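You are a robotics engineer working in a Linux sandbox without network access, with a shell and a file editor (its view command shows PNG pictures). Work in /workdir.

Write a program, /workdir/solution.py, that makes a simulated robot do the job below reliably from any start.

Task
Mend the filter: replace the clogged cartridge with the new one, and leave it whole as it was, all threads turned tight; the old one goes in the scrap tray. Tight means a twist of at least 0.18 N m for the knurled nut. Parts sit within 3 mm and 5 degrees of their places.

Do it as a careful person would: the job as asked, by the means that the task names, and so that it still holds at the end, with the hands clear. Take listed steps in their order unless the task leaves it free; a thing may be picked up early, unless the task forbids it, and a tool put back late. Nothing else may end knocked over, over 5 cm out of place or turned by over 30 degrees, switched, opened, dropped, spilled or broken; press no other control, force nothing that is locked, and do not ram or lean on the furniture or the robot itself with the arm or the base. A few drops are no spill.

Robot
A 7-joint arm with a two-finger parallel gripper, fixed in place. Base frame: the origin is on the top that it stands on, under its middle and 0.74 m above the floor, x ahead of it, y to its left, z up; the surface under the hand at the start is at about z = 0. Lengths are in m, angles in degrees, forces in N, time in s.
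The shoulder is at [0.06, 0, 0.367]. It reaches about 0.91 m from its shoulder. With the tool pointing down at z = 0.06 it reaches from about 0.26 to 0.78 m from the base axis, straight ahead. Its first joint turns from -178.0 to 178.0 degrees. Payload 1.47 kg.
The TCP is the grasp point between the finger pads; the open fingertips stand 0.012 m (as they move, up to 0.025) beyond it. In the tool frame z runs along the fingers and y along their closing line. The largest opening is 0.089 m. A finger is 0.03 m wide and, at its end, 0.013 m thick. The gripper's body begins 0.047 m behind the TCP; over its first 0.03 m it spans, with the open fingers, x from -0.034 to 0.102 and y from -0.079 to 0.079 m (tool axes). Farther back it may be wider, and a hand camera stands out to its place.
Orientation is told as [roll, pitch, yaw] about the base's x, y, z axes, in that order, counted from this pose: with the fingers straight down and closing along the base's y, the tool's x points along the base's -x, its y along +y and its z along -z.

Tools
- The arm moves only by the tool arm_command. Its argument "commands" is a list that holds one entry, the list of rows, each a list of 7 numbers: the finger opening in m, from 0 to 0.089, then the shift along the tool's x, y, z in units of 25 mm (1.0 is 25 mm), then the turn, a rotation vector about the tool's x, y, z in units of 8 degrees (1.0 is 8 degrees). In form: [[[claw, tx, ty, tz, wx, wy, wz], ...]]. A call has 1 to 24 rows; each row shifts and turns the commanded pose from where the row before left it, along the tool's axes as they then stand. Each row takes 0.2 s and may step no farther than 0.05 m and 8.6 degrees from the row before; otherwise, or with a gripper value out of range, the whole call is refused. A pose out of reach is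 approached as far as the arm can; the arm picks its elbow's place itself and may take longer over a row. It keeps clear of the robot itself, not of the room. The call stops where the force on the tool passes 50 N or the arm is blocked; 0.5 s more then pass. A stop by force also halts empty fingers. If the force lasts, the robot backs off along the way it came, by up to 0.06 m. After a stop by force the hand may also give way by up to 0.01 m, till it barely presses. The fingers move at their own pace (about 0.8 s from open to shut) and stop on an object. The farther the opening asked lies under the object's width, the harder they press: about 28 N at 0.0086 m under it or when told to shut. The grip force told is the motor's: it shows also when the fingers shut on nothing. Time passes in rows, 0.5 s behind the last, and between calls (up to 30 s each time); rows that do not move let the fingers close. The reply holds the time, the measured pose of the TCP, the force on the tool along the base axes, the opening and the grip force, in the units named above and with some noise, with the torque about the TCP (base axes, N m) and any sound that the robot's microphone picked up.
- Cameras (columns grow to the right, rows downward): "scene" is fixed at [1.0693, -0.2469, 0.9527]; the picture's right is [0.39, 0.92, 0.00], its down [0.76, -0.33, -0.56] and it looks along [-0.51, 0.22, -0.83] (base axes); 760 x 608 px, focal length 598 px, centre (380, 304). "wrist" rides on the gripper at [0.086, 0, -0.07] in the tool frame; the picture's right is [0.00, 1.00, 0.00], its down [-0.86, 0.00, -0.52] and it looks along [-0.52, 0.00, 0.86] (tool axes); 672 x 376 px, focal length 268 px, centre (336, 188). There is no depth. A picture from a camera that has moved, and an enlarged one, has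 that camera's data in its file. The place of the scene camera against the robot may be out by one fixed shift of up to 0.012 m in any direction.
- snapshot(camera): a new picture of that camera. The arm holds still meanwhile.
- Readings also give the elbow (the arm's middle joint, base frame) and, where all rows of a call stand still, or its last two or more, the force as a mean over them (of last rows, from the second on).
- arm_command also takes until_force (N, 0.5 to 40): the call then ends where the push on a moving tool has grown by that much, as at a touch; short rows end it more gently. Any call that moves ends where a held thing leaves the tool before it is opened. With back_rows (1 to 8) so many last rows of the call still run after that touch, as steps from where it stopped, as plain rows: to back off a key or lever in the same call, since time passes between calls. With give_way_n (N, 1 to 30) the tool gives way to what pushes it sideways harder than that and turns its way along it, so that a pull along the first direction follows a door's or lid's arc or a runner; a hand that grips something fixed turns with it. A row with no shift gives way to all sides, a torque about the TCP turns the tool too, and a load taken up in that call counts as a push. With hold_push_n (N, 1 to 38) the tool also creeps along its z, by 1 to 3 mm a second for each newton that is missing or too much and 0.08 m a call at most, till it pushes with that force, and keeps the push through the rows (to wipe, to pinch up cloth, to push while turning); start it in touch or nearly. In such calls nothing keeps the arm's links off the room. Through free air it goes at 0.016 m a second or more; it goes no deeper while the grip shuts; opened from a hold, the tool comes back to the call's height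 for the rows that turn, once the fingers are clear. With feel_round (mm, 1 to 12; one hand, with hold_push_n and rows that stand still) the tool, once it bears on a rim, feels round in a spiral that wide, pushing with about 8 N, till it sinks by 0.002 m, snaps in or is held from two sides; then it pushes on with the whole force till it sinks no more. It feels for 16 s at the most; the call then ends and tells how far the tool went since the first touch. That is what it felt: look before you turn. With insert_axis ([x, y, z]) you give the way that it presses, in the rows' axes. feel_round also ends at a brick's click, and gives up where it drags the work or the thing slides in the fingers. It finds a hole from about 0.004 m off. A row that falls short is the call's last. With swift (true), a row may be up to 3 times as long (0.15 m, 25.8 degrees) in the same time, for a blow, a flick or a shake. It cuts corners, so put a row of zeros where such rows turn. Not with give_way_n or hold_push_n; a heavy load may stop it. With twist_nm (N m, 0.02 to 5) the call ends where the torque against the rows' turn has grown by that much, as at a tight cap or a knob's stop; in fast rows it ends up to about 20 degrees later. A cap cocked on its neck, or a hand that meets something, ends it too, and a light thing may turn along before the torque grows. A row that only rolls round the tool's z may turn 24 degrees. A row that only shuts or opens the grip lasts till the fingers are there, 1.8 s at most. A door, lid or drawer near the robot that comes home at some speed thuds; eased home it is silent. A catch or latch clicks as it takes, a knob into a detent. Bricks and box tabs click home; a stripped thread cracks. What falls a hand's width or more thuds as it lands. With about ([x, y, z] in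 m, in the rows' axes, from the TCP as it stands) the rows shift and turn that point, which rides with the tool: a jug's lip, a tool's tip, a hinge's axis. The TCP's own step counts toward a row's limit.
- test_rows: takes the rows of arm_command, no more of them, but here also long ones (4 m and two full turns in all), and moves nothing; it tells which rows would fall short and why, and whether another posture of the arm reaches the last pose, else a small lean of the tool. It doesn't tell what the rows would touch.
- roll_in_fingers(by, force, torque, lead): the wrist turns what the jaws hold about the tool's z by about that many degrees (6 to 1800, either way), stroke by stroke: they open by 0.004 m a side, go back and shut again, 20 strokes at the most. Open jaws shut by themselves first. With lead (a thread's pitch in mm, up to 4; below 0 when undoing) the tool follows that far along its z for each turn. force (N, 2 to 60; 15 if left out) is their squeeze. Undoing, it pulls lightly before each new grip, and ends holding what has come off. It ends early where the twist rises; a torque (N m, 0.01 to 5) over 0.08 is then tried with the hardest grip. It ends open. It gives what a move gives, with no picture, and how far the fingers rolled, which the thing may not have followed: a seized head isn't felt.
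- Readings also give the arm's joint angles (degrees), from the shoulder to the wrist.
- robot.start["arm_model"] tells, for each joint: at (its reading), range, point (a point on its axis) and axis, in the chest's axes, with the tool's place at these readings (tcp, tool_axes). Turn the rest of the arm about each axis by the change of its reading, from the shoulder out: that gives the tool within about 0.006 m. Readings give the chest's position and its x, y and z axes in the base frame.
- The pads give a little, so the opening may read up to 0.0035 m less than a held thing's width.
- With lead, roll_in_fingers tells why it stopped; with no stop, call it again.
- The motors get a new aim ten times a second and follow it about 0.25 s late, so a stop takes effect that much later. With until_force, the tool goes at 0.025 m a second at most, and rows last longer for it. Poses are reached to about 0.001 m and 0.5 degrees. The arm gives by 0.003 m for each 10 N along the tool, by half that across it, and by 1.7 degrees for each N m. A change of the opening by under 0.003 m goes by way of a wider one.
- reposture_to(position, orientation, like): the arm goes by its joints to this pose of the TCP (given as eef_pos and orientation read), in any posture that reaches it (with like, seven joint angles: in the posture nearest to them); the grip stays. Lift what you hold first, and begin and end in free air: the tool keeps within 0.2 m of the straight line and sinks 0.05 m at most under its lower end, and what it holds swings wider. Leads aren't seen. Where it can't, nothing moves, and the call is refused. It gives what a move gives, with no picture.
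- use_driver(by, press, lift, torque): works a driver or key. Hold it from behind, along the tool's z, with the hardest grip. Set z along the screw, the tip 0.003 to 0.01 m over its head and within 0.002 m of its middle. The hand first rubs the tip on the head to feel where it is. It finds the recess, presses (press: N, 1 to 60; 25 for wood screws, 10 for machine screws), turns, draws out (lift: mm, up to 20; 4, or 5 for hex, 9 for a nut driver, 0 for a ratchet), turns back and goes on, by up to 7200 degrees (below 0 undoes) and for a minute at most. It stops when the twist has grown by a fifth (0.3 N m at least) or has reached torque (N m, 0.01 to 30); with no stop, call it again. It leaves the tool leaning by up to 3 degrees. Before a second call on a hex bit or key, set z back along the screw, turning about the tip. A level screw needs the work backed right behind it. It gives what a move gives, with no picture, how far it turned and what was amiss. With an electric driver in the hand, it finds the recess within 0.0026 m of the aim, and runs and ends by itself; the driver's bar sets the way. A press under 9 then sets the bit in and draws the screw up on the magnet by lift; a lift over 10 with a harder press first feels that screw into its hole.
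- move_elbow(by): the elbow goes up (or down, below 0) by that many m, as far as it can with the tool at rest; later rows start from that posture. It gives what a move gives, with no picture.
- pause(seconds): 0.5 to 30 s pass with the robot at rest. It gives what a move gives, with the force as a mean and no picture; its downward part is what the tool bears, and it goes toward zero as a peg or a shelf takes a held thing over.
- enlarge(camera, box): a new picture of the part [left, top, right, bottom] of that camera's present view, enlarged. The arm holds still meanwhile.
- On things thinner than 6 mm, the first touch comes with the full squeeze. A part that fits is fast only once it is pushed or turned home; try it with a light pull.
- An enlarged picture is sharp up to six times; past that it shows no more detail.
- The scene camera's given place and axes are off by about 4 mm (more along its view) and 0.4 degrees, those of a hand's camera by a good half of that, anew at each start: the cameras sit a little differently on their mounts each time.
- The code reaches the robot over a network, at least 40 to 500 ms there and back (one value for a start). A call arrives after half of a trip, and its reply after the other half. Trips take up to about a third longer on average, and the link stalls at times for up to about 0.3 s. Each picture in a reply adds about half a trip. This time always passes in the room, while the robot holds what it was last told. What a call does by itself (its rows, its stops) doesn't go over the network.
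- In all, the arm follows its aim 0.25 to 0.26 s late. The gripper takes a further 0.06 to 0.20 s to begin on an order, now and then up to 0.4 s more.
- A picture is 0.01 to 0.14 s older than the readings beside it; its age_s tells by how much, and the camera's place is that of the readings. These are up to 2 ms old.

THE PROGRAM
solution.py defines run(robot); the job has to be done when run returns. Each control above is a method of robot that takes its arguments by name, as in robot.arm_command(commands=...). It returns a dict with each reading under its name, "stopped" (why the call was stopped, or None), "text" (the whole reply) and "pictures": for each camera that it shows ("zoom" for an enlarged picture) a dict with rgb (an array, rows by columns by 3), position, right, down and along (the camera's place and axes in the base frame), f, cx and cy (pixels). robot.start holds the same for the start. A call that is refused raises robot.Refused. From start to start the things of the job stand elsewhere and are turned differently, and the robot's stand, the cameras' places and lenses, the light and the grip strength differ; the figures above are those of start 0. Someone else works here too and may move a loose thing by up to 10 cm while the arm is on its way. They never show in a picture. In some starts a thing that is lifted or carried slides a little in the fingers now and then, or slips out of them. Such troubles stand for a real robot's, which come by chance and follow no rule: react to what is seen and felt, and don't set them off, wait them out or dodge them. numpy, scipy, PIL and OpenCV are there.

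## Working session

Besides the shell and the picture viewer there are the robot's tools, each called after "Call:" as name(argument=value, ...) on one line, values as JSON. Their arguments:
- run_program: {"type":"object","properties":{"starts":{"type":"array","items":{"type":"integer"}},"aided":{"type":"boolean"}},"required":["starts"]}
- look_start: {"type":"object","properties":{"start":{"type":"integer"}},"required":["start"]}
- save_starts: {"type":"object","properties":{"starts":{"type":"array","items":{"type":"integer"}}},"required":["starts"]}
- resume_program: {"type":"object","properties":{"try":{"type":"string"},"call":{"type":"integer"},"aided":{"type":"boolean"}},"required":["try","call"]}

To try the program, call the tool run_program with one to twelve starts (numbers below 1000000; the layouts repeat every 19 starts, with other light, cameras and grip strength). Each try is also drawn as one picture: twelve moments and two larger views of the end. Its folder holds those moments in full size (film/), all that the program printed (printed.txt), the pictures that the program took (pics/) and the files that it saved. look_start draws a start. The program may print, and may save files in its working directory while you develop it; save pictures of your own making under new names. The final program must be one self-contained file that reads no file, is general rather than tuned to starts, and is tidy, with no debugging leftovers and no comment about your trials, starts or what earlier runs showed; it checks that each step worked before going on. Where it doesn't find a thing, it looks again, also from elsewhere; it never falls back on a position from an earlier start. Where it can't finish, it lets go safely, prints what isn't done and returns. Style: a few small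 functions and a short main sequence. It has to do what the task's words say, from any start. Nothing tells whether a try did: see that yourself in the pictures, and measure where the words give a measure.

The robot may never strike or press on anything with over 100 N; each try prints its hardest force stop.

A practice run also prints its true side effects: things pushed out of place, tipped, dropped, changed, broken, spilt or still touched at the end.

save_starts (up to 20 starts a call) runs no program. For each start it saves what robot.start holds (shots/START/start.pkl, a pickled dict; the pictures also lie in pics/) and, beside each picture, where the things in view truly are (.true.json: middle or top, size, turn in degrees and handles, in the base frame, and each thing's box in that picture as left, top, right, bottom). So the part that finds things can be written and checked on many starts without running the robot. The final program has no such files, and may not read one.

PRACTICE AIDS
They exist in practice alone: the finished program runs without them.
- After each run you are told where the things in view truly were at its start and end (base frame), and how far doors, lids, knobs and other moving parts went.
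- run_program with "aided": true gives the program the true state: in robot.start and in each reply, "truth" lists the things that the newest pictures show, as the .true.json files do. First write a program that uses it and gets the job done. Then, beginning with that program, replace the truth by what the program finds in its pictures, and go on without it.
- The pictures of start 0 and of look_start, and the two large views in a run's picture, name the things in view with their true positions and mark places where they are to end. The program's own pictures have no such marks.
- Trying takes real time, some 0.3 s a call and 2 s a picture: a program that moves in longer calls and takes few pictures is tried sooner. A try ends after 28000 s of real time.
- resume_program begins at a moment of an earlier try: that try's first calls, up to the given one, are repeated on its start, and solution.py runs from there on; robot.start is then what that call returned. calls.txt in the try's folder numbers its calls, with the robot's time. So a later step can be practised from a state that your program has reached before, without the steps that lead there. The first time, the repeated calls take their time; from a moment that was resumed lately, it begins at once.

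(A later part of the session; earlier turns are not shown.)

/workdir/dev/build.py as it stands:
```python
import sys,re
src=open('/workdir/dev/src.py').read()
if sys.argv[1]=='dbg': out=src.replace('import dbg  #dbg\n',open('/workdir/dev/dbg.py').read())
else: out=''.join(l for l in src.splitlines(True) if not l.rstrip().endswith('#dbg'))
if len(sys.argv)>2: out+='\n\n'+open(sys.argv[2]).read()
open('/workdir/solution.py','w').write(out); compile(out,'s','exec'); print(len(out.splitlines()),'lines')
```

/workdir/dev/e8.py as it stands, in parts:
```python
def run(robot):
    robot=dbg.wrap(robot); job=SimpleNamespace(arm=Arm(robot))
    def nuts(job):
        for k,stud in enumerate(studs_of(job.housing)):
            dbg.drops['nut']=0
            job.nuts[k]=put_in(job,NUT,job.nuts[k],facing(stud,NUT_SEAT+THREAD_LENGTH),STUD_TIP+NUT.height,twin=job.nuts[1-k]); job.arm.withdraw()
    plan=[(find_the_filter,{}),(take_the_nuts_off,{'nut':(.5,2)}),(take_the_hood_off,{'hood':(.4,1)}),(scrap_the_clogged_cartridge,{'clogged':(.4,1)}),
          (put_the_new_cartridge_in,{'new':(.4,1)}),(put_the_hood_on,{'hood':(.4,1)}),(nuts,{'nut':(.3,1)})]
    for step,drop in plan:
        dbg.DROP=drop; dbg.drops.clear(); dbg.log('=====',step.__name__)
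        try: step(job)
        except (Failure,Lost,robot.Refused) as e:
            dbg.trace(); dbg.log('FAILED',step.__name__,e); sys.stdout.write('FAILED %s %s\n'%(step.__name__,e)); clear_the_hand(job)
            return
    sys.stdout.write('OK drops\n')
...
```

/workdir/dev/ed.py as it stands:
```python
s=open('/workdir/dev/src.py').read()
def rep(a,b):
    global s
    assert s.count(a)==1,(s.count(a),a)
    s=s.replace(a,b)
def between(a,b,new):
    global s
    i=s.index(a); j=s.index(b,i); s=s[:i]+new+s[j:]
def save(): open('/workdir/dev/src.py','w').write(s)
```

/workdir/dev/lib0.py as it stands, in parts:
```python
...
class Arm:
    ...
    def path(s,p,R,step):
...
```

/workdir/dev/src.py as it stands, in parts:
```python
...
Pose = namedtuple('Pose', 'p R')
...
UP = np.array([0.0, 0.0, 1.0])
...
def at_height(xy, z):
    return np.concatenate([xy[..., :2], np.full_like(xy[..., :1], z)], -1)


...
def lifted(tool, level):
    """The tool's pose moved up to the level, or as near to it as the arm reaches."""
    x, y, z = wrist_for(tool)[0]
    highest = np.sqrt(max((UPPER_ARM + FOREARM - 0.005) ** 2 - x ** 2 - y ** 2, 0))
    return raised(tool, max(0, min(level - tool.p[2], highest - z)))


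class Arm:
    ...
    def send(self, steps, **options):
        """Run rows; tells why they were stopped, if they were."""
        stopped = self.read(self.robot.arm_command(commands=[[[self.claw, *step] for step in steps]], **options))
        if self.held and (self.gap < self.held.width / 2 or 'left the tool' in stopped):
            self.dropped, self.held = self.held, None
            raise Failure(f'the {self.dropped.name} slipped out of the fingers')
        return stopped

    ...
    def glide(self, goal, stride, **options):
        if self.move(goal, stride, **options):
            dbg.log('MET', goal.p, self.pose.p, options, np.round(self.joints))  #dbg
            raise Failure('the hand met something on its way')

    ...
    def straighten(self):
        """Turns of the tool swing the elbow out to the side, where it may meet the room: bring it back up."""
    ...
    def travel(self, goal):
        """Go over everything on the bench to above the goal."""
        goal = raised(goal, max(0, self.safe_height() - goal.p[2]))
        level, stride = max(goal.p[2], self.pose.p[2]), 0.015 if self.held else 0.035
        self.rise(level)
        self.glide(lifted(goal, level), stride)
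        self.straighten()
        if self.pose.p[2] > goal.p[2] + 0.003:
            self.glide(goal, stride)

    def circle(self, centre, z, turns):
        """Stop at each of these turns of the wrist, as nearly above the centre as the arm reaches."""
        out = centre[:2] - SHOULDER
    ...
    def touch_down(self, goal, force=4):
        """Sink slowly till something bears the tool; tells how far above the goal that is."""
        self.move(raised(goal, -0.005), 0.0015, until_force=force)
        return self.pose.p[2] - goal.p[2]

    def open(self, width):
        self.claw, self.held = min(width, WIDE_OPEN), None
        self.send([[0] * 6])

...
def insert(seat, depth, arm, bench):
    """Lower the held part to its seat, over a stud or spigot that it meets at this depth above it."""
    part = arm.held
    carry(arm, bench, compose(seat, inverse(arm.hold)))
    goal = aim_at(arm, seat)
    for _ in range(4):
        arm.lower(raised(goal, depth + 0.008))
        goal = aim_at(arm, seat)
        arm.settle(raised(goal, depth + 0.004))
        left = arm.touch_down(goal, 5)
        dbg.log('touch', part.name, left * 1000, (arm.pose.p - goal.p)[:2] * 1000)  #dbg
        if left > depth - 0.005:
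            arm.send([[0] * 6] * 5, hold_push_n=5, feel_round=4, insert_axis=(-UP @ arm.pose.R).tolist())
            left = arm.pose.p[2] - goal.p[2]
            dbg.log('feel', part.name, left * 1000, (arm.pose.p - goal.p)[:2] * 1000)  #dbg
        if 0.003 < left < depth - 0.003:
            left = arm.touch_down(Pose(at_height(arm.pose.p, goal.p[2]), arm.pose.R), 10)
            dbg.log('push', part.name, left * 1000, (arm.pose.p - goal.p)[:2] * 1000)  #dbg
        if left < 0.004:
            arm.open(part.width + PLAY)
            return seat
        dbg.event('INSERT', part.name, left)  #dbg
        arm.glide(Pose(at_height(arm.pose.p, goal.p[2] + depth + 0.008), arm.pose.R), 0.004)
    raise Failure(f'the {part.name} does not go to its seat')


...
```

```bash
cd /workdir && python3 - <<'E'
import sys; sys.path.insert(0,'dev')
from ed import *
import ed
rep('''    def open(self, width):
''','''    def feel_in(self, goal, force):
        """Feel round for the hole and push home; tells how far above the goal the tool then is."""
        self.send([[0] * 6] * 5, hold_push_n=force, feel_round=4, insert_axis=(-UP @ self.pose.R).tolist())
        return self.pose.p[2] - goal.p[2]

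    def open(self, width):
''')
rep('''            arm.send([[0] * 6] * 5, hold_push_n=5, feel_round=4, insert_axis=(-UP @ arm.pose.R).tolist())
            left = arm.pose.p[2] - goal.p[2]
''','''            left = arm.feel_in(goal, 5)
''')
rep('''            left = arm.touch_down(Pose(at_height(arm.pose.p, goal.p[2]), arm.pose.R), 10)
''','''            left = arm.feel_in(goal, 8)
''')
save()
E
cp dev/src.py dev/src_v8.py
sed -e "s/{'nut':(.5,2)}/{}/; s/{'nut':(.3,1)}/{}/; s/(.4,1)/(.5,1)/g" dev/e8.py > dev/e13.py; cat dev/e13.py; grep -n "def maybe_drop" -A28 dev/dbg.py; python3 dev/build.py dbg dev/e13.py
```

```text
def run(robot):
    robot=dbg.wrap(robot); job=SimpleNamespace(arm=Arm(robot))
    def nuts(job):
        for k,stud in enumerate(studs_of(job.housing)):
            dbg.drops['nut']=0
            job.nuts[k]=put_in(job,NUT,job.nuts[k],facing(stud,NUT_SEAT+THREAD_LENGTH),STUD_TIP+NUT.height,twin=job.nuts[1-k]); job.arm.withdraw()
    plan=[(find_the_filter,{}),(take_the_nuts_off,{}),(take_the_hood_off,{'hood':(.5,1)}),(scrap_the_clogged_cartridge,{'clogged':(.5,1)}),
          (put_the_new_cartridge_in,{'new':(.5,1)}),(put_the_hood_on,{'hood':(.5,1)}),(nuts,{})]
    for step,drop in plan:
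        dbg.DROP=drop; dbg.drops.clear(); dbg.log('=====',step.__name__)
        try: step(job)
        except (Failure,Lost,robot.Refused) as e:
            dbg.trace(); dbg.log('FAILED',step.__name__,e); sys.stdout.write('FAILED %s %s\n'%(step.__name__,e)); clear_the_hand(job)
            return
    sys.stdout.write('OK drops\n')
import sys
print=lambda *a,**k: sys.modules['builtins'].print(*a,**k) if 'file' in k else None
74:    def maybe_drop(arm,way):
75-        name=arm.held.name.split()[0]
76-        if dbg.rng is None: dbg.rng=np.random.default_rng(int(dbg.robot.start['pictures']['scene' if 'scene' in dbg.robot.start['pictures'] else 'wrist']['rgb'].sum()))
77-        rng=dbg.rng; pr,most=dbg.DROP.get(name,(0,0))
78-        if dbg.drops.get(name,0)>=most or rng.random()>pr: return
79-        dbg.drops[name]=dbg.drops.get(name,0)+1
80-        way=arm.way_to(way[0],.015)+way[1:]; k=rng.integers(2,len(way)+1); W=arm.held.width; z=compose(way[k-1],arm.hold).p
81-        arm.follow(way[:k]); dbg.event('DROP',name,z,k,len(way))
82-        a=rng.random()*6.28; d=np.array([np.cos(a),np.sin(a),0])*.03*.2; r=[*(d@arm.pose.R/.025).tolist(),*(rng.normal(size=2)*.15).tolist(),0]
83-        arm.read(dbg.robot.arm_command(commands=[[[0 if i<1 else W+.001,*r] for i in range(3)]+[[W+.001]+[0]*6]*3])); arm.held=None; arm.open(W+.02)
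84-        dbg.robot.pause(seconds=2)
85-        T=dbg.robot.snapshot(camera='scene').get('truth',[])+dbg.robot.snapshot(camera='wrist').get('truth',[])
86-        dbg.log('DROPPED',set((t['name'][:3],tuple(t['centre']),t['tilt']) for t in T if name in t['name']))
87-        raise Failure('test drop')
1314 lines
```

Call:
run_program(starts=[87,90,91,92,93,95,96,98], aided=true)

```text
start 87: the program ran to its end; ended at 1443 s after 598 calls; force stops 0; side effects: pf hood is still touched; picture: runs/042_start87/film.png
truly, at the start (base frame, m): new cartridge middle [0.231, 0.296, 0.035], turned -49.0 degrees; filter hood middle [0.375, 0.403, 0.09], turned 45.0 degrees; knurled nut middle [0.329, 0.358, 0.133], turned 45.0 degrees; knurled nut middle [0.42, 0.448, 0.133], turned 45.0 degrees; clogged cartridge middle [0.375, 0.403, 0.065], turned 45.0 degrees; scrap tray top [0.53, 0.601, 0.004], turned 18.0 degrees
truly, at the end (base frame, m): new cartridge middle [0.375, 0.404, 0.065], turned 21.0 degrees; filter hood middle [0.132, 0.264, 0.405], turned 37.0 degrees; knurled nut middle [0.347, 0.254, 0.008], turned 147.0 degrees; knurled nut middle [0.373, 0.528, 0.008], turned -36.0 degrees; clogged cartridge middle [0.528, 0.622, 0.039], turned 54.0 degrees; scrap tray top [0.53, 0.601, 0.004], turned 18.0 degrees; leaflet middle [0.035, 0.476, 0.133], turned 31.0 degrees
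FAILED put_the_hood_on the hood does not get to its place

start 90: the program ran to its end; ended at 2115 s after 823 calls; force stops 0; side effects: none; picture: runs/042_start90/film.png
truly, at the start (base frame, m): new cartridge middle [0.128, -0.196, 0.035], turned 133.0 degrees; filter hood middle [0.297, -0.269, 0.09], turned -45.0 degrees; knurled nut middle [0.252, -0.223, 0.133], turned -45.0 degrees; knurled nut middle [0.342, -0.314, 0.133], turned -45.0 degrees; clogged cartridge middle [0.297, -0.269, 0.065], turned -45.0 degrees; scrap tray top [0.423, -0.436, 0.004], turned -29.0 degrees; leaflet middle [0.284, 0.192, 0.133], turned -54.0 degrees
truly, at the end (base frame, m): new cartridge middle [0.297, -0.268, 0.065], turned -72.0 degrees; filter hood middle [0.297, -0.269, 0.09], turned 135.0 degrees; knurled nut middle [0.252, -0.223, 0.139], turned 27.0 degrees; knurled nut middle [0.342, -0.314, 0.139], turned 10.0 degrees; clogged cartridge middle [0.423, -0.439, 0.039], turned -104.0 degrees; scrap tray top [0.424, -0.436, 0.004], turned -29.0 degrees; scrap tray middle [0.424, -0.436, 0.018], turned -29.0 degrees
OK drops

start 91: the program ran to its end; ended at 1042 s after 296 calls; force stops 0; side effects: pf hood on the floor; picture: runs/042_start91/film.png
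truly, at the start (base frame, m): new cartridge middle [0.395, -0.567, 0.035], turned -10.0 degrees; filter hood middle [0.375, -0.403, 0.09], turned 135.0 degrees; knurled nut middle [0.42, -0.448, 0.133], turned 135.0 degrees; knurled nut middle [0.329, -0.358, 0.133], turned 135.0 degrees; clogged cartridge middle [0.375, -0.403, 0.065], turned 135.0 degrees; scrap tray top [0.125, -0.324, 0.004], turned 145.0 degrees; scrap tray middle [0.125, -0.324, 0.018], turned 145.0 degrees
truly, at the end (base frame, m): new cartridge middle [0.395, -0.567, 0.035], turned -10.0 degrees; knurled nut middle [0.492, -0.504, 0.008], turned -164.0 degrees; knurled nut middle [0.214, -0.433, 0.008], turned 166.0 degrees; clogged cartridge middle [0.607, -0.516, 0.025], turned 129.0 degrees; scrap tray top [0.125, -0.324, 0.004], turned 145.0 degrees; scrap tray middle [0.125, -0.324, 0.018], turned 145.0 degrees; leaflet middle [0.312, -0.811, 0.133], turned 134.0 degrees
FAILED take_the_hood_off the hood is not to be seen

start 92: the program ran to its end; ended at 923 s after 271 calls; force stops 0; side effects: pf old on the floor; pf hood on the floor; picture: runs/042_start92/film.png
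truly, at the start (base frame, m): new cartridge middle [0.038, -0.217, 0.035], turned 17.0 degrees; filter hood middle [0.02, -0.4, 0.09], turned -90.0 degrees; knurled nut middle [0.02, -0.336, 0.133], turned -90.0 degrees; knurled nut middle [0.02, -0.464, 0.133], turned -90.0 degrees; clogged cartridge middle [0.02, -0.4, 0.065], turned -90.0 degrees; scrap tray top [-0.01, -0.655, 0.004], turned -76.0 degrees
truly, at the end (base frame, m): new cartridge middle [0.038, -0.217, 0.035], turned 17.0 degrees; filter hood middle [-1.317, -0.638, -0.702], turned -96.0 degrees; knurled nut middle [0.084, -0.613, 0.008], turned 177.0 degrees; knurled nut middle [0.156, -0.624, 0.008], turned 175.0 degrees; scrap tray top [-0.01, -0.655, 0.004], turned -76.0 degrees; leaflet middle [0.308, -0.158, 0.133], turned -98.0 degrees; scrap tray middle [-0.01, -0.655, 0.018], turned -76.0 degrees
FAILED take_the_hood_off the hood is not to be seen

start 93: the program ran to its end; ended at 2252 s after 1070 calls; force stops 0; side effects: pf old was dropped, not set down; picture: runs/042_start93/film.png
truly, at the start (base frame, m): new cartridge middle [0.491, 0.22, 0.035], turned 15.0 degrees; filter hood middle [0.55, 0.02, 0.09], turned 0.0 degrees; knurled nut middle [0.486, 0.02, 0.133], turned 0.0 degrees; knurled nut middle [0.614, 0.02, 0.133], turned 0.0 degrees; clogged cartridge middle [0.55, 0.02, 0.065], turned 0.0 degrees; scrap tray top [0.844, 0.045, 0.004], turned 31.0 degrees
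truly, at the end (base frame, m): new cartridge middle [0.551, 0.019, 0.065], turned -70.0 degrees; filter hood middle [0.55, 0.02, 0.09], turned 0.0 degrees; knurled nut middle [0.486, 0.02, 0.139], turned -157.0 degrees; knurled nut middle [0.614, 0.02, 0.139], turned 143.0 degrees; clogged cartridge middle [0.819, 0.021, 0.039], turned -5.0 degrees; scrap tray top [0.843, 0.045, 0.004], turned 31.0 degrees
OK drops

start 95: the program ran to its end; ended at 1253 s after 419 calls; force stops 0; side effects: pf old on the floor; pf old was dropped, not set down; picture: runs/042_start95/film.png
truly, at the start (base frame, m): new cartridge middle [0.699, -0.058, 0.035], turned -28.0 degrees; filter hood middle [0.55, 0.02, 0.09], turned 0.0 degrees; knurled nut middle [0.486, 0.02, 0.133], turned 0.0 degrees; knurled nut middle [0.614, 0.02, 0.133], turned 0.0 degrees; clogged cartridge middle [0.55, 0.02, 0.065], turned 0.0 degrees; scrap tray top [0.847, -0.001, 0.004], turned 15.0 degrees
truly, at the end (base frame, m): new cartridge middle [0.699, -0.058, 0.035], turned -28.0 degrees; filter hood middle [0.515, 0.268, 0.043], turned 25.0 degrees; knurled nut middle [0.516, 0.204, 0.008], turned -160.0 degrees; knurled nut middle [0.684, 0.095, 0.008], turned -114.0 degrees; clogged cartridge middle [0.507, -0.305, -0.705], turned -40.0 degrees; scrap tray top [0.847, -0.001, 0.004], turned 15.0 degrees; leaflet middle [0.234, 0.39, 0.133], turned 15.0 degrees
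FAILED scrap_the_clogged_cartridge the clogged cartridge is not to be seen

start 96: the program ran to its end; ended at 1841 s after 735 calls; force stops 0; side effects: none; picture: runs/042_start96/film.png
truly, at the start (base frame, m): new cartridge middle [0.321, 0.238, 0.035], turned 0.0 degrees; filter hood middle [0.41, 0.368, 0.09], turned 45.0 degrees; knurled nut middle [0.365, 0.323, 0.133], turned 45.0 degrees; knurled nut middle [0.455, 0.413, 0.133], turned 45.0 degrees; clogged cartridge middle [0.41, 0.368, 0.065], turned 45.0 degrees; scrap tray top [0.51, 0.541, 0.004], turned 55.0 degrees
truly, at the end (base frame, m): new cartridge middle [0.41, 0.369, 0.065], turned 14.0 degrees; filter hood middle [0.41, 0.369, 0.09], turned 45.0 degrees; knurled nut middle [0.365, 0.323, 0.139], turned -13.0 degrees; knurled nut middle [0.455, 0.413, 0.139], turned -143.0 degrees; clogged cartridge middle [0.515, 0.558, 0.039], turned 68.0 degrees; scrap tray top [0.51, 0.541, 0.004], turned 55.0 degrees; scrap tray middle [0.51, 0.541, 0.018], turned 55.0 degrees
OK drops

start 98: the program ran to its end; ended at 1425 s after 569 calls; force stops 0; side effects: none; picture: runs/042_start98/film.png
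truly, at the start (base frame, m): new cartridge middle [0.303, 0.066, 0.035], turned 38.0 degrees; filter hood middle [0.45, 0.02, 0.09], turned 0.0 degrees; knurled nut middle [0.386, 0.02, 0.133], turned 0.0 degrees; knurled nut middle [0.514, 0.02, 0.133], turned 0.0 degrees; clogged cartridge middle [0.45, 0.02, 0.065], turned 0.0 degrees; scrap tray top [0.635, 0.057, 0.004], turned 0.0 degrees
truly, at the end (base frame, m): new cartridge middle [0.451, 0.02, 0.065], turned -16.0 degrees; filter hood middle [0.451, 0.02, 0.09], turned 0.0 degrees; knurled nut middle [0.386, 0.02, 0.139], turned 7.0 degrees; knurled nut middle [0.514, 0.02, 0.139], turned -93.0 degrees; clogged cartridge middle [0.646, 0.058, 0.039], turned 11.0 degrees; scrap tray top [0.635, 0.057, 0.004], turned 0.0 degrees; scrap tray middle [0.635, 0.057, 0.018], turned 0.0 degrees; leaflet middle [0.274, 0.371, 0.133], turned 4.0 degrees
OK drops
```

```bash
cd /workdir && for s in 87 93 95 91 92; do echo "=== $s"; grep -hE "=====|!!|DROPPED|found|pick |place |set down|MET|FAILED|feel|push|touch|BADGRIP|short" runs/042_start$s/log.txt | grep -v "tool went" | cut -c1-170 | awk '/take_the_hood_off/{f=1} f' | head -90; done
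```

```text
=== 87
 733.9 ===== take_the_hood_off
 744.1 found hood [0.3751 0.4029 0.0776] tilt 0 yaw -44.93
 755.0 pick hood  lean 0 turn 83.1 tilt 0 width 0.026
 780.9 place hood [0.204 0.384 0.095] tilt 0 turn -110
 782.9 !! DROP hood [0.3744 0.4032 0.2025] 4 35
 785.9 DROPPED {('fil', (0.376, 0.407, 0.118), 10)}
 785.9 !! RETRY test drop [0.3663 0.4175 0.2328]
 801.0 found hood [0.378 0.4051 0.1065] tilt 0 yaw -224.9
 815.4 pick hood  lean 0 turn 83.19 tilt 0 width 0.026
 838.5 place hood [0.204 0.384 0.095] tilt 0 turn -110
 858.5 set down hood 0.0061
 931.6 found hood [0.1859 0.3998 0.0476] tilt 0 yaw -221.3
 931.6 ===== scrap_the_clogged_cartridge
 943.4 found clogged cartridge [0.3761 0.4024 0.0654] tilt 0 yaw -136.8
 954.4 pick clogged cartridge  lean 0 turn -6.777 tilt 0 width 0.05
 978.8 place clogged cartridge [0.5136 0.6048 0.0741] tilt 15 turn -0
 996.1 set down clogged cartridge 0.0045
1014.0 found clogged cartridge [0.5286 0.6218 0.0397] tilt 0 yaw 1.582
1026.8 ===== put_the_new_cartridge_in
1072.3 found new cartridge [0.2316 0.2952 0.036] tilt 0 yaw 4.994
1086.0 pick new cartridge  lean 0 turn -84.83 tilt 0 width 0.05
1138.1 touch new cartridge 0.3165 [-0.3242 0.9691]
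1155.0 found new cartridge [0.3754 0.4038 0.0659] tilt 0 yaw -131.3
1155.0 ===== put_the_hood_on
1167.1 found hood [0.1858 0.3999 0.0475] tilt 0 yaw -221.3
1178.2 pick hood  lean -5 turn -113.8 tilt 0 width 0.026
1212.8 !! DROP hood [0.1929 0.4019 0.2122] 7 33
1215.7 DROPPED {('fil', (0.049, 0.286, 0.052), 138)}
1215.7 !! RETRY test drop [0.1851 0.3866 0.2406]
1328.0 found hood [0.0496 0.2939 0.0616] tilt 138.7 yaw -73.36
1347.5 pick hood  lean -120 turn 14.65 tilt 138.7 width 0.076
1375.4 place hood [0.2615 0.2985 0.038] tilt 90 turn 107.5
1384.8 short [0.207 0.3147 0.0769] [0.1268 0.3065 0.2258] [175 -27 -73 143 128 -48 -175]
1386.5 short [0.207 0.3147 0.0769] [0.1286 0.3053 0.2226] [175 -26 -74 144 127 -47 -175]
1388.3 short [0.207 0.3147 0.0769] [0.1318 0.3026 0.2178] [175 -25 -74 145 126 -46 -175]
1388.3 !! RETRY the arm does not get to its goal [0.1318 0.3026 0.2178]
1390.8 short [0.1318 0.3026 0.4336] [0.1333 0.3022 0.3382] [175 -45 -58 134 127 -77 -176]
1391.8 short [0.1318 0.3026 0.4336] [0.1324 0.3003 0.3531] [175 -45 -56 133 127 -79 -176]
1392.8 short [0.1318 0.3026 0.4336] [0.1318 0.2981 0.3672] [175 -47 -55 131 128 -82 -176]
1398.1 short [0.0496 0.2998 0.4336] [0.1035 0.302 0.4329] [176 -28 -67 106 154 -86 -175]
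1399.0 short [0.0496 0.2998 0.4336] [0.1025 0.3012 0.4324] [176 -28 -66 107 154 -86 -175]
1399.8 short [0.0496 0.2998 0.4336] [0.1019 0.3001 0.4322] [175 -29 -65 108 153 -85 -176]
1399.8 !! RETRY the arm does not get to its goal [0.1019 0.3001 0.4322]
1400.6 short [0.0496 0.2998 0.4336] [0.101 0.2988 0.4323] [175 -29 -64 108 153 -85 -176]
1401.5 short [0.0496 0.2998 0.4336] [0.1006 0.2978 0.4328] [175 -29 -64 108 153 -85 -176]
1402.3 short [0.0496 0.2998 0.4336] [0.0992 0.2969 0.432] [176 -31 -63 109 152 -86 -175]
1402.3 !! RETRY the arm does not get to its goal [0.0992 0.2969 0.432]
1403.1 short [0.0496 0.2998 0.4336] [0.0987 0.2955 0.432] [175 -31 -62 109 152 -86 -176]
1404.0 short [0.0496 0.2998 0.4336] [0.0981 0.294 0.4319] [175 -32 -61 110 151 -86 -176]
1404.8 short [0.0496 0.2998 0.4336] [0.0969 0.2935 0.4315] [175 -33 -61 110 151 -86 -175]
1404.8 !! RETRY the arm does not get to its goal [0.0969 0.2935 0.4315]
1405.6 short [0.0496 0.2998 0.4336] [0.0963 0.2918 0.431] [175 -33 -60 111 150 -86 -176]
1406.5 short [0.0496 0.2998 0.4336] [0.0951 0.2906 0.4307] [175 -34 -59 112 150 -86 -176]
1407.3 short [0.0496 0.2998 0.4336] [0.0951 0.2894 0.431] [175 -34 -59 112 150 -86 -176]
1407.3 !! RETRY the arm does not get to its goal [0.0951 0.2894 0.431]
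1408.1 short [0.0496 0.2998 0.4336] [0.0937 0.2875 0.4304] [176 -35 -58 113 149 -86 -175]
1408.9 short [0.0496 0.2998 0.4336] [0.0934 0.2866 0.43] [175 -36 -58 113 149 -86 -175]
1409.8 short [0.0496 0.2998 0.4336] [0.0932 0.2862 0.4298] [175 -36 -58 113 149 -86 -176]
1409.8 !! RETRY the arm does not get to its goal [0.0932 0.2862 0.4298]
1411.9 short [0.0496 0.2998 0.4336] [0.0919 0.2854 0.4334] [175 -36 -57 113 149 -87 -176]
1412.7 short [0.0496 0.2998 0.4336] [0.0916 0.2844 0.434] [175 -36 -56 113 149 -87 -176]
1413.5 short [0.0496 0.2998 0.4336] [0.0914 0.2835 0.4333] [175 -36 -56 113 149 -87 -176]
1413.5 !! RETRY the arm does not get to its goal [0.0914 0.2835 0.4333]
1414.4 short [0.0496 0.2998 0.4336] [0.0904 0.2839 0.4338] [175 -36 -56 113 149 -87 -176]
1415.2 short [0.0496 0.2998 0.4336] [0.09 0.283 0.4331] [175 -36 -56 114 148 -87 -176]
1416.0 short [0.0496 0.2998 0.4336] [0.09 0.2817 0.4326] [175 -37 -55 114 148 -87 -176]
1416.0 !! RETRY the arm does not get to its goal [0.09 0.2817 0.4326]
1416.9 short [0.0496 0.2998 0.4336] [0.0896 0.2811 0.4328] [175 -37 -55 114 148 -87 -176]
1417.7 short [0.0496 0.2998 0.4336] [0.0896 0.2811 0.4328] [175 -37 -55 114 148 -87 -176]
1418.5 short [0.0496 0.2998 0.4336] [0.0894 0.2803 0.4321] [175 -38 -54 115 148 -87 -176]
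1418.5 !! RETRY the arm does not get to its goal [0.0894 0.2803 0.4321]
1419.3 short [0.0496 0.2998 0.4336] [0.0882 0.2793 0.4325] [175 -39 -54 115 147 -87 -176]
1420.2 short [0.0496 0.2998 0.4336] [0.088 0.2783 0.4318] [175 -39 -53 116 147 -87 -176]
1421.0 short [0.0496 0.2998 0.4336] [0.088 0.2784 0.4318] [175 -39 -53 116 147 -87 -176]
1421.0 !! RETRY the arm does not get to its goal [0.088 0.2784 0.4318]
1421.8 short [0.0496 0.2998 0.4336] [0.0867 0.277 0.4319] [175 -39 -53 116 147 -87 -176]
1422.7 short [0.0496 0.2998 0.4336] [0.0869 0.276 0.4308] [175 -39 -52 116 147 -87 -176]
1423.5 short [0.0496 0.2998 0.4336] [0.0868 0.2755 0.4305] [175 -40 -52 117 147 -87 -176]
1423.5 !! RETRY the arm does not get to its goal [0.0868 0.2755 0.4305]
1425.5 short [0.0496 0.2998 0.4336] [0.0858 0.275 0.4346] [175 -39 -52 116 147 -88 -176]
1426.4 short [0.0496 0.2998 0.4336] [0.0858 0.2744 0.4339] [175 -40 -51 117 146 -88 -175]
1427.2 short [0.0496 0.2998 0.4336] [0.0847 0.2732 0.4336] [175 -40 -51 117 146 -88 -175]
1427.2 !! RETRY the arm does not get to its goal [0.0847 0.2732 0.4336]
1428.0 short [0.0496 0.2998 0.4336] [0.0838 0.2726 0.4332] [175 -41 -51 117 146 -88 -175]
1428.8 short [0.0496 0.2998 0.4336] [0.0839 0.2727 0.4336] [175 -41 -51 117 146 -88 -176]
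1429.7 short [0.0496 0.2998 0.4336] [0.0839 0.2718 0.4332] [175 -41 -51 118 146 -88 -176]
1429.7 !! RETRY the arm does not get to its goal [0.0839 0.2718 0.4332]
1429.7 FAILED put_the_hood_on the hood does not get to its place
1432.1 short [0.3751 0.4029 0.4336] [0.1146 0.2671 0.4315] [175 -47 -50 119 142 -91 -176]
1433.8 short [0.3751 0.4029 0.4336] [0.1146 0.2671 0.4315] [175 -47 -50 119 142 -91 -176]
=== 93
 571.7 ===== take_the_hood_off
 583.0 found hood [0.5505 0.0189 0.0774] tilt 0 yaw -90.23
 593.5 pick hood  lean 0 turn 87.57 tilt 0 width 0.026
 624.5 place hood [0.384 0.144 0.095] tilt 0 turn -30
 640.4 set down hood 0.0028
 658.4 found hood [0.386 0.1442 0.0476] tilt 0 yaw -182.3
 658.4 ===== scrap_the_clogged_cartridge
 670.1 found clogged cartridge [0.5505 0.0191 0.0667] tilt 0 yaw -187.5
 680.4 pick clogged cartridge  lean 0 turn -2.45 tilt 0 width 0.05
 710.3 place clogged cartridge [0.8311 0.0434 0.0743] tilt 20 turn -10.15
 719.3 !! DROP clogged [0.7999 0.0401 0.1718] 33 36
 722.3 DROPPED {('clo', (0.819, 0.021, 0.039), 0)}
 722.3 !! RETRY test drop [0.7846 0.0513 0.1786]
 797.3 found clogged cartridge [0.8195 0.02 0.0403] tilt 0 yaw 6.682
 807.7 ===== put_the_new_cartridge_in
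 853.9 found new cartridge [0.4918 0.2195 0.0358] tilt 0 yaw -4.25
 864.4 pick new cartridge  lean 0 turn 23.81 tilt 0 width 0.05
 894.1 !! DROP new [0.5 0.1996 0.1258] 4 22
 897.1 DROPPED {('new', (0.509, 0.209, 0.035), 0)}
 897.1 !! RETRY test drop [0.5171 0.1902 0.1311]
 914.4 found new cartridge [0.5095 0.2081 0.0361] tilt 0 yaw 3.446
 927.1 pick new cartridge  lean 0 turn -16.4 tilt 0 width 0.05
 938.6 !! RETRY the new cartridge is no longer where it was seen [0.5093 0.2087 0.1357]
1001.9 found new cartridge [0.5232 0.2581 0.0364] tilt 0 yaw -1.365
1012.3 pick new cartridge  lean 0 turn 49.51 tilt 0 width 0.05
1062.6 touch new cartridge 0.2353 [0.265 -0.5371]
1078.9 found new cartridge [0.5509 0.0185 0.0656] tilt 0 yaw -177.6
1078.9 ===== put_the_hood_on
1090.6 found hood [0.3859 0.144 0.0475] tilt 0 yaw -182.3
1101.0 pick hood  lean 0 turn -26.1 tilt 0 width 0.026
1125.9 !! DROP hood [0.393 0.1411 0.1935] 5 25
1128.9 DROPPED {('fil', (0.414, 0.027, 0.038), 89)}
1128.9 !! RETRY test drop [0.4119 0.1415 0.2229]
1198.7 found hood [0.415 0.039 0.0384] tilt 90 yaw -92.59
1218.3 pick hood  lean 70 turn -91.22 tilt 90 width 0.026
1246.0 !! RETRY the hood slipped out of the fingers [0.4086 -0.0329 0.084]
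1246.0 trace bring > take > pick > move > follow > <genexpr> > send
1262.2 found hood [0.437 0.0368 0.0385] tilt 90 yaw -93.2
1280.1 pick hood  lean 65 turn -91.58 tilt 90 width 0.026
1310.3 place hood [0.5004 0.2397 0.1016] tilt 15 turn 78.62
1312.8 !! RETRY the hood slipped out of the fingers [0.4359 -0.0349 0.1691]
1327.9 found hood [0.4294 0.0441 0.0385] tilt 90 yaw -90.38
1347.5 pick hood  lean 65 turn -89.85 tilt 90 width 0.026
1375.8 place hood [0.5004 0.2397 0.1016] tilt 15 turn 78.62
1392.6 set down hood -0.001
1464.3 found hood [0.5154 0.2023 0.0477] tilt 0 yaw -251.3
1474.7 pick hood  lean 0 turn 84.74 tilt 0 width 0.026
1519.1 touch hood 0.5994 [-0.0206 0.0535]
1534.0 found hood [0.5505 0.0193 0.0773] tilt 0 yaw -90.19
1534.0 ===== nuts
1543.5 found nut [0.6477 0.1055 0.0083] tilt 0 yaw -126
1554.1 pick nut  lean 0 turn 78.84 tilt 0 width 0.028
1584.2 !! RETRY the nut slipped out of the fingers [0.6476 0.1048 0.0632]
1584.2 trace bring > take > pick > move > follow > <genexpr> > send
1599.8 found nut [0.6472 0.1055 0.0086] tilt 0 yaw -127.1
1610.1 pick nut  lean 5 turn 22.71 tilt 0 width 0.028
1623.7 short [0.6461 0.1047 0.0892] [0.6512 0.1041 0.0897] [4 42 6 101 -3 34 -22]
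1640.0 !! RETRY the nut slipped out of the fingers [0.6461 0.1054 0.1883]
1680.4 found nut [0.5981 0.0989 0.0088] tilt 180 yaw -5.429
1690.8 pick nut  lean 150 turn 94.16 tilt 180 width 0.028
1722.5 place nut [0.5177 0.1844 0.0137] tilt 102 turn -99.11
1739.3 set down nut 0.005
1760.0 found nut [0.5153 0.1943 0.0152] tilt 90 yaw -257.9
1770.3 pick nut  lean -85 turn 79.85 tilt 90 width 0.028
1799.4 place nut [0.474 0.1893 0.0206] tilt 55 turn 0
1811.3 set down nut -0.0023
1830.0 found nut [0.4884 0.1951 0.009] tilt 0 yaw -2.53
1841.6 pick nut  lean 0 turn 52.99 tilt 0 width 0.028
1885.9 touch nut 12.09 [-0.5632 -0.1968]
1893.9 feel nut -1.411 [-0.8632 0.2032]
1911.7 found nut [0.6144 0.0192 0.1387] tilt 0 yaw -178.3
1925.0 found nut [0.357 0.0308 0.0087] tilt 0 yaw -139.9
1936.8 pick nut  lean 0 turn 49.21 tilt 0 width 0.028
1972.9 !! RETRY the nut slipped out of the fingers [0.4404 0.0248 0.1968]
2018.7 found nut [0.3075 0.1274 0.0089] tilt 180 yaw -6.154
2032.6 pick nut  lean 150 turn 1.61 tilt 180 width 0.028
2064.9 place nut [0.5302 0.2205 0.0137] tilt 102 turn -99.15
2081.7 set down nut 0.0048
2100.3 found nut [0.5313 0.232 0.0152] tilt 90 yaw -68.03
2112.5 pick nut  lean -80 turn 86.63 tilt 90 width 0.028
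2143.6 place nut [0.5227 0.2079 0.0206] tilt 55 turn -60.64
2156.8 set down nut -0.0017
2173.9 found nut [0.5379 0.1952 0.0093] tilt 0 yaw -2.908
2187.7 pick nut  lean 0 turn -75.13 tilt 0 width 0.028
2229.0 touch nut 12.89 [0.7453 0.4468]
2233.4 feel nut -1.014 [-1.355 -0.1532]
2249.6 found nut [0.486 0.0191 0.1386] tilt 0 yaw -178.8
=== 95
 622.7 ===== take_the_hood_off
 635.3 found hood [0.5505 0.02 0.0771] tilt 0 yaw -90.02
 650.3 pick hood  lean 0 turn 87.65 tilt 0 width 0.026
 677.5 place hood [0.432 0.192 0.095] tilt 0 turn -10
 682.0 !! DROP hood [0.5196 0.0831 0.2735] 16 31
 685.5 DROPPED {('fil', (0.515, 0.268, 0.043), 97)}
 685.5 !! RETRY test drop [0.526 0.1003 0.3022]
 759.4 found hood [0.5207 0.2573 0.0434] tilt 90 yaw -242.6
 759.4 ===== scrap_the_clogged_cartridge
 780.7 found clogged cartridge [0.5503 0.02 0.0659] tilt 0 yaw -182.2
 793.5 pick clogged cartridge  lean 0 turn -2.342 tilt 0 width 0.05
 828.5 place clogged cartridge [0.834 0.0148 0.0743] tilt 20 turn 0
 833.4 !! DROP clogged [0.6029 0.021 0.2477] 14 36
 836.9 DROPPED {('clo', (0.507, -0.305, -0.705), 180)}
 836.9 !! RETRY test drop [0.6039 0.0033 0.252]
1248.0 FAILED scrap_the_clogged_cartridge the clogged cartridge is not to be seen
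=== 91
 683.7 ===== take_the_hood_off
 697.0 found hood [0.3746 -0.4042 0.077] tilt 0 yaw 45.02
 709.2 pick hood  lean 0 turn -82.87 tilt 0 width 0.026
 739.7 place hood [0.228 -0.252 0.095] tilt 0 turn -80
 742.4 !! DROP hood [0.3747 -0.403 0.2453] 7 30
 745.6 DROPPED {('fil', (1.205, 0.061, -0.702), 89)}
 745.6 !! RETRY test drop [0.3802 -0.3863 0.275]
1034.3 FAILED take_the_hood_off the hood is not to be seen
=== 92
 617.9 ===== take_the_hood_off
 629.5 found hood [0.0206 -0.3998 0.0773] tilt 0 yaw 0.0522
 641.1 pick hood  lean 0 turn -84.32 tilt 0 width 0.026
 673.9 place hood [0.132 -0.516 0.095] tilt 0 turn 50
 676.2 !! DROP hood [0.0204 -0.399 0.2303] 6 27
 679.5 DROPPED {('fil', (-1.317, -0.638, -0.702), 89)}
 679.5 !! RETRY test drop [0.0072 -0.4119 0.2605]
 890.5 FAILED take_the_hood_off the hood is not to be seen
```

View /workdir/runs/042_start87/film.png

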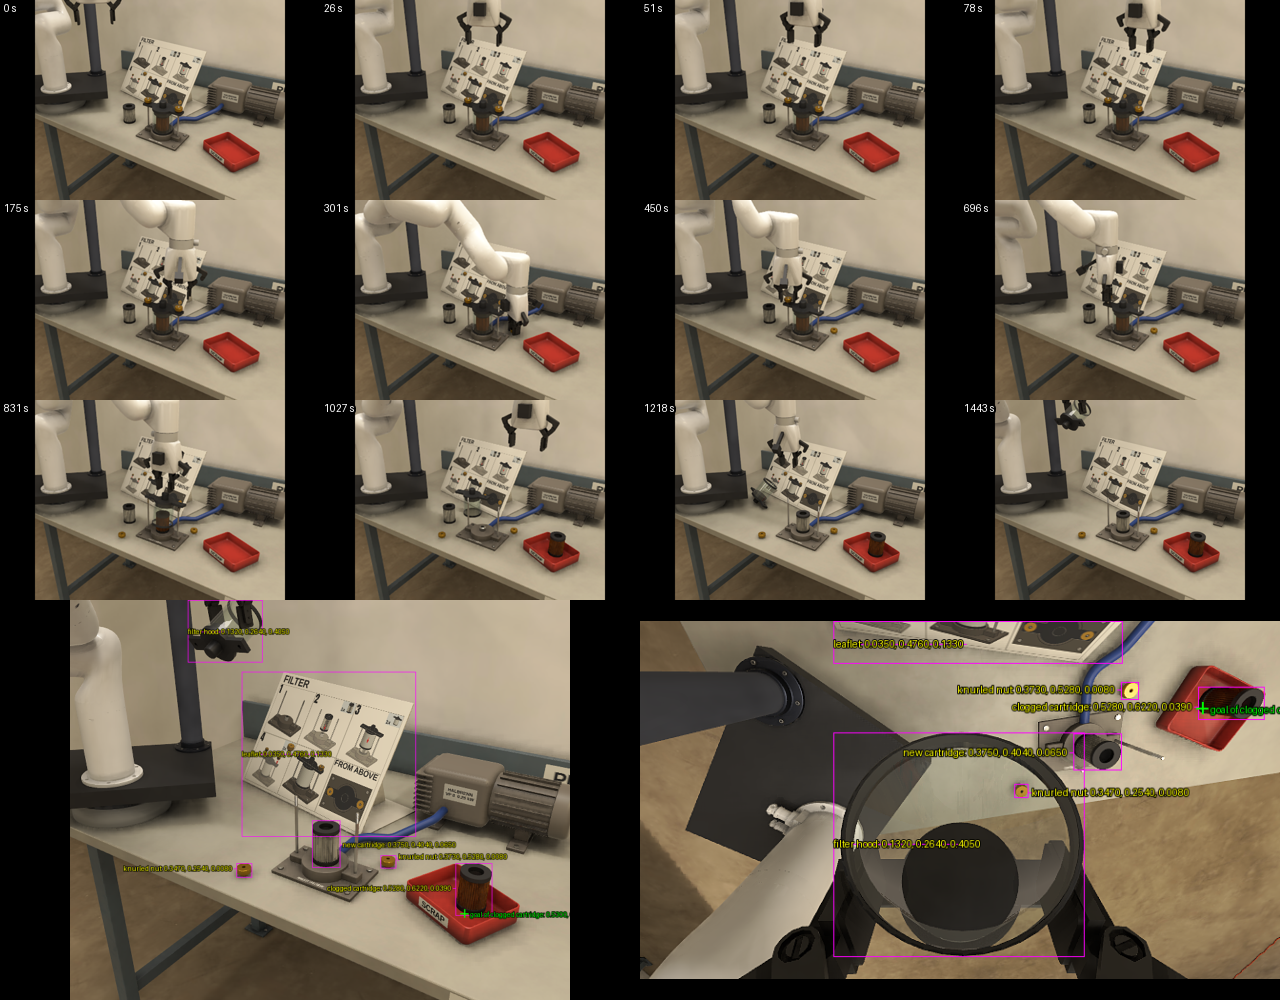

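```bash
cd /workdir && python3 - <<'E'
import sys; sys.path.insert(0,'dev')
from ed import *
rep('''        self.glide(lifted(goal, level), stride)
        self.straighten()
''','''        try:
            self.glide(lifted(goal, level), stride)
        except OutOfReach:
            self.straighten()
            self.glide(lifted(goal, level), stride)
        self.straighten()
''')
save()
E
cp dev/src.py dev/src_v8.py; python3 dev/build.py dbg dev/e13.py; awk '$1>1328 && $1<1386' runs/042_start87/log.txt | cut -c1-220 | head -30
```

```text
1318 lines
1347.5   elbow [122 -39 -24 142 -15 75 -70] [92 -39 0 142 0 72 -86] [90 -35 1 143 1 72 -86]
1347.5   way057 hood room -0.039 0.2579 0.057 r 0.2905 J [109 18 -121] strain 0.0574 (2, 43)
1347.5 pick hood  lean -120 turn 14.65 tilt 138.7 width 0.076
1359.1   fit058 hood 1 [-0.3078 0.9491 0.9918] tilt 140.9 share 0.61
1375.4   way059 hood room 0.0066 0.1092 0.0276 r 0.3473 J [-67 33 -24] strain 0.006 (147, 23, 1)
1375.4 place hood [0.2615 0.2985 0.038] tilt 90 turn 107.5
1375.4 carry hood 20 0.15 m [0.24 0.2349 0.2331 0.2329 0.2272 0.2128 0.1891]
1382.5 landing 0 0
1384.8 short [0.207 0.3147 0.0769] [0.1268 0.3065 0.2258] [175 -27 -73 143 128 -48 -175]
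```

Call:
run_program(starts=[87,94,97,99], aided=true)

```text
start 87: the program ran to its end; ended at 1465 s after 553 calls; force stops 0; side effects: pf hood on the floor; picture: runs/043_start87/film.png
truly, at the start (base frame, m): new cartridge middle [0.231, 0.296, 0.035], turned -49.0 degrees; filter hood middle [0.375, 0.403, 0.09], turned 45.0 degrees; knurled nut middle [0.329, 0.358, 0.133], turned 45.0 degrees; knurled nut middle [0.42, 0.448, 0.133], turned 45.0 degrees; clogged cartridge middle [0.375, 0.403, 0.065], turned 45.0 degrees; scrap tray top [0.53, 0.601, 0.004], turned 18.0 degrees
truly, at the end (base frame, m): new cartridge middle [0.375, 0.403, 0.065], turned 33.0 degrees; filter hood middle [2.024, -0.148, -0.702], turned 10.0 degrees; knurled nut middle [0.351, 0.249, 0.008], turned -157.0 degrees; knurled nut middle [0.373, 0.528, 0.008], turned 143.0 degrees; clogged cartridge middle [0.554, 0.604, 0.039], turned 62.0 degrees; scrap tray top [0.53, 0.601, 0.004], turned 18.0 degrees; leaflet middle [0.025, 0.488, 0.133], turned 33.0 degrees; scrap tray middle [0.53, 0.601, 0.018], turned 18.0 degrees
FAILED put_the_hood_on the hood is not to be seen

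start 94: the program ran to its end; ended at 2005 s after 813 calls; force stops 0; side effects: pf hood on the floor; picture: runs/043_start94/film.png
truly, at the start (base frame, m): new cartridge middle [0.37, 0.078, 0.035], turned 80.0 degrees; filter hood middle [0.55, 0.02, 0.09], turned 0.0 degrees; knurled nut middle [0.486, 0.02, 0.133], turned 0.0 degrees; knurled nut middle [0.614, 0.02, 0.133], turned 0.0 degrees; clogged cartridge middle [0.55, 0.02, 0.065], turned 0.0 degrees; scrap tray top [0.823, 0.085, 0.004], turned -35.0 degrees
truly, at the end (base frame, m): new cartridge middle [0.55, 0.019, 0.065], turned -69.0 degrees; knurled nut middle [0.554, 0.204, 0.008], turned 170.0 degrees; knurled nut middle [0.638, 0.121, 0.008], turned 119.0 degrees; clogged cartridge middle [0.839, 0.089, 0.039], turned -21.0 degrees; scrap tray top [0.824, 0.086, 0.004], turned -35.0 degrees; scrap tray middle [0.824, 0.086, 0.018], turned -35.0 degrees
FAILED put_the_hood_on the hood is not to be seen

start 97: the program ran to its end; ended at 2065 s after 851 calls; force stops 0; side effects: pf old was dropped, not set down; picture: runs/043_start97/film.png
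truly, at the start (base frame, m): new cartridge middle [0.731, 0.273, 0.035], turned 35.0 degrees; filter hood middle [0.55, 0.28, 0.09], turned -180.0 degrees; knurled nut middle [0.614, 0.28, 0.133], turned -180.0 degrees; knurled nut middle [0.486, 0.28, 0.133], turned -180.0 degrees; clogged cartridge middle [0.55, 0.28, 0.065], turned -180.0 degrees; scrap tray top [0.288, 0.32, 0.004], turned 165.0 degrees; scrap tray middle [0.288, 0.32, 0.018], turned 165.0 degrees
truly, at the end (base frame, m): new cartridge middle [0.55, 0.28, 0.065], turned 51.0 degrees; filter hood middle [0.216, 0.272, 0.059], turned -82.0 degrees; knurled nut middle [0.661, 0.194, 0.008], turned 91.0 degrees; knurled nut middle [0.312, 0.158, 0.008], turned -144.0 degrees; clogged cartridge middle [0.336, 0.34, 0.039], turned 163.0 degrees; scrap tray middle [0.289, 0.35, 0.018], turned 153.0 degrees
FAILED put_the_hood_on the hood does not get to its place

start 99: the program ran to its end; ended at 1484 s after 668 calls; force stops 0; side effects: none; picture: runs/043_start99/film.png
truly, at the start (base frame, m): new cartridge middle [0.504, -0.08, 0.035], turned 82.0 degrees; filter hood middle [0.55, 0.02, 0.09], turned 0.0 degrees; knurled nut middle [0.486, 0.02, 0.133], turned 0.0 degrees; knurled nut middle [0.614, 0.02, 0.133], turned 0.0 degrees; clogged cartridge middle [0.55, 0.02, 0.065], turned 0.0 degrees; scrap tray top [0.79, 0.059, 0.004], turned -18.0 degrees; leaflet middle [0.367, 0.295, 0.133], turned 14.0 degrees
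truly, at the end (base frame, m): new cartridge middle [0.577, 0.035, 0.072], turned 160.0 degrees; filter hood middle [0.385, 0.108, 0.06], turned -162.0 degrees; knurled nut middle [0.361, 0.024, 0.008], turned 92.0 degrees; knurled nut middle [0.674, 0.11, 0.008], turned -111.0 degrees; clogged cartridge middle [0.781, 0.06, 0.039], turned 5.0 degrees; scrap tray top [0.791, 0.059, 0.004], turned -18.0 degrees; scrap tray middle [0.791, 0.059, 0.018], turned -18.0 degrees; leaflet middle [0.367, 0.295, 0.133], turned 14.0 degrees
FAILED put_the_new_cartridge_in the new cartridge does not get to its place
```

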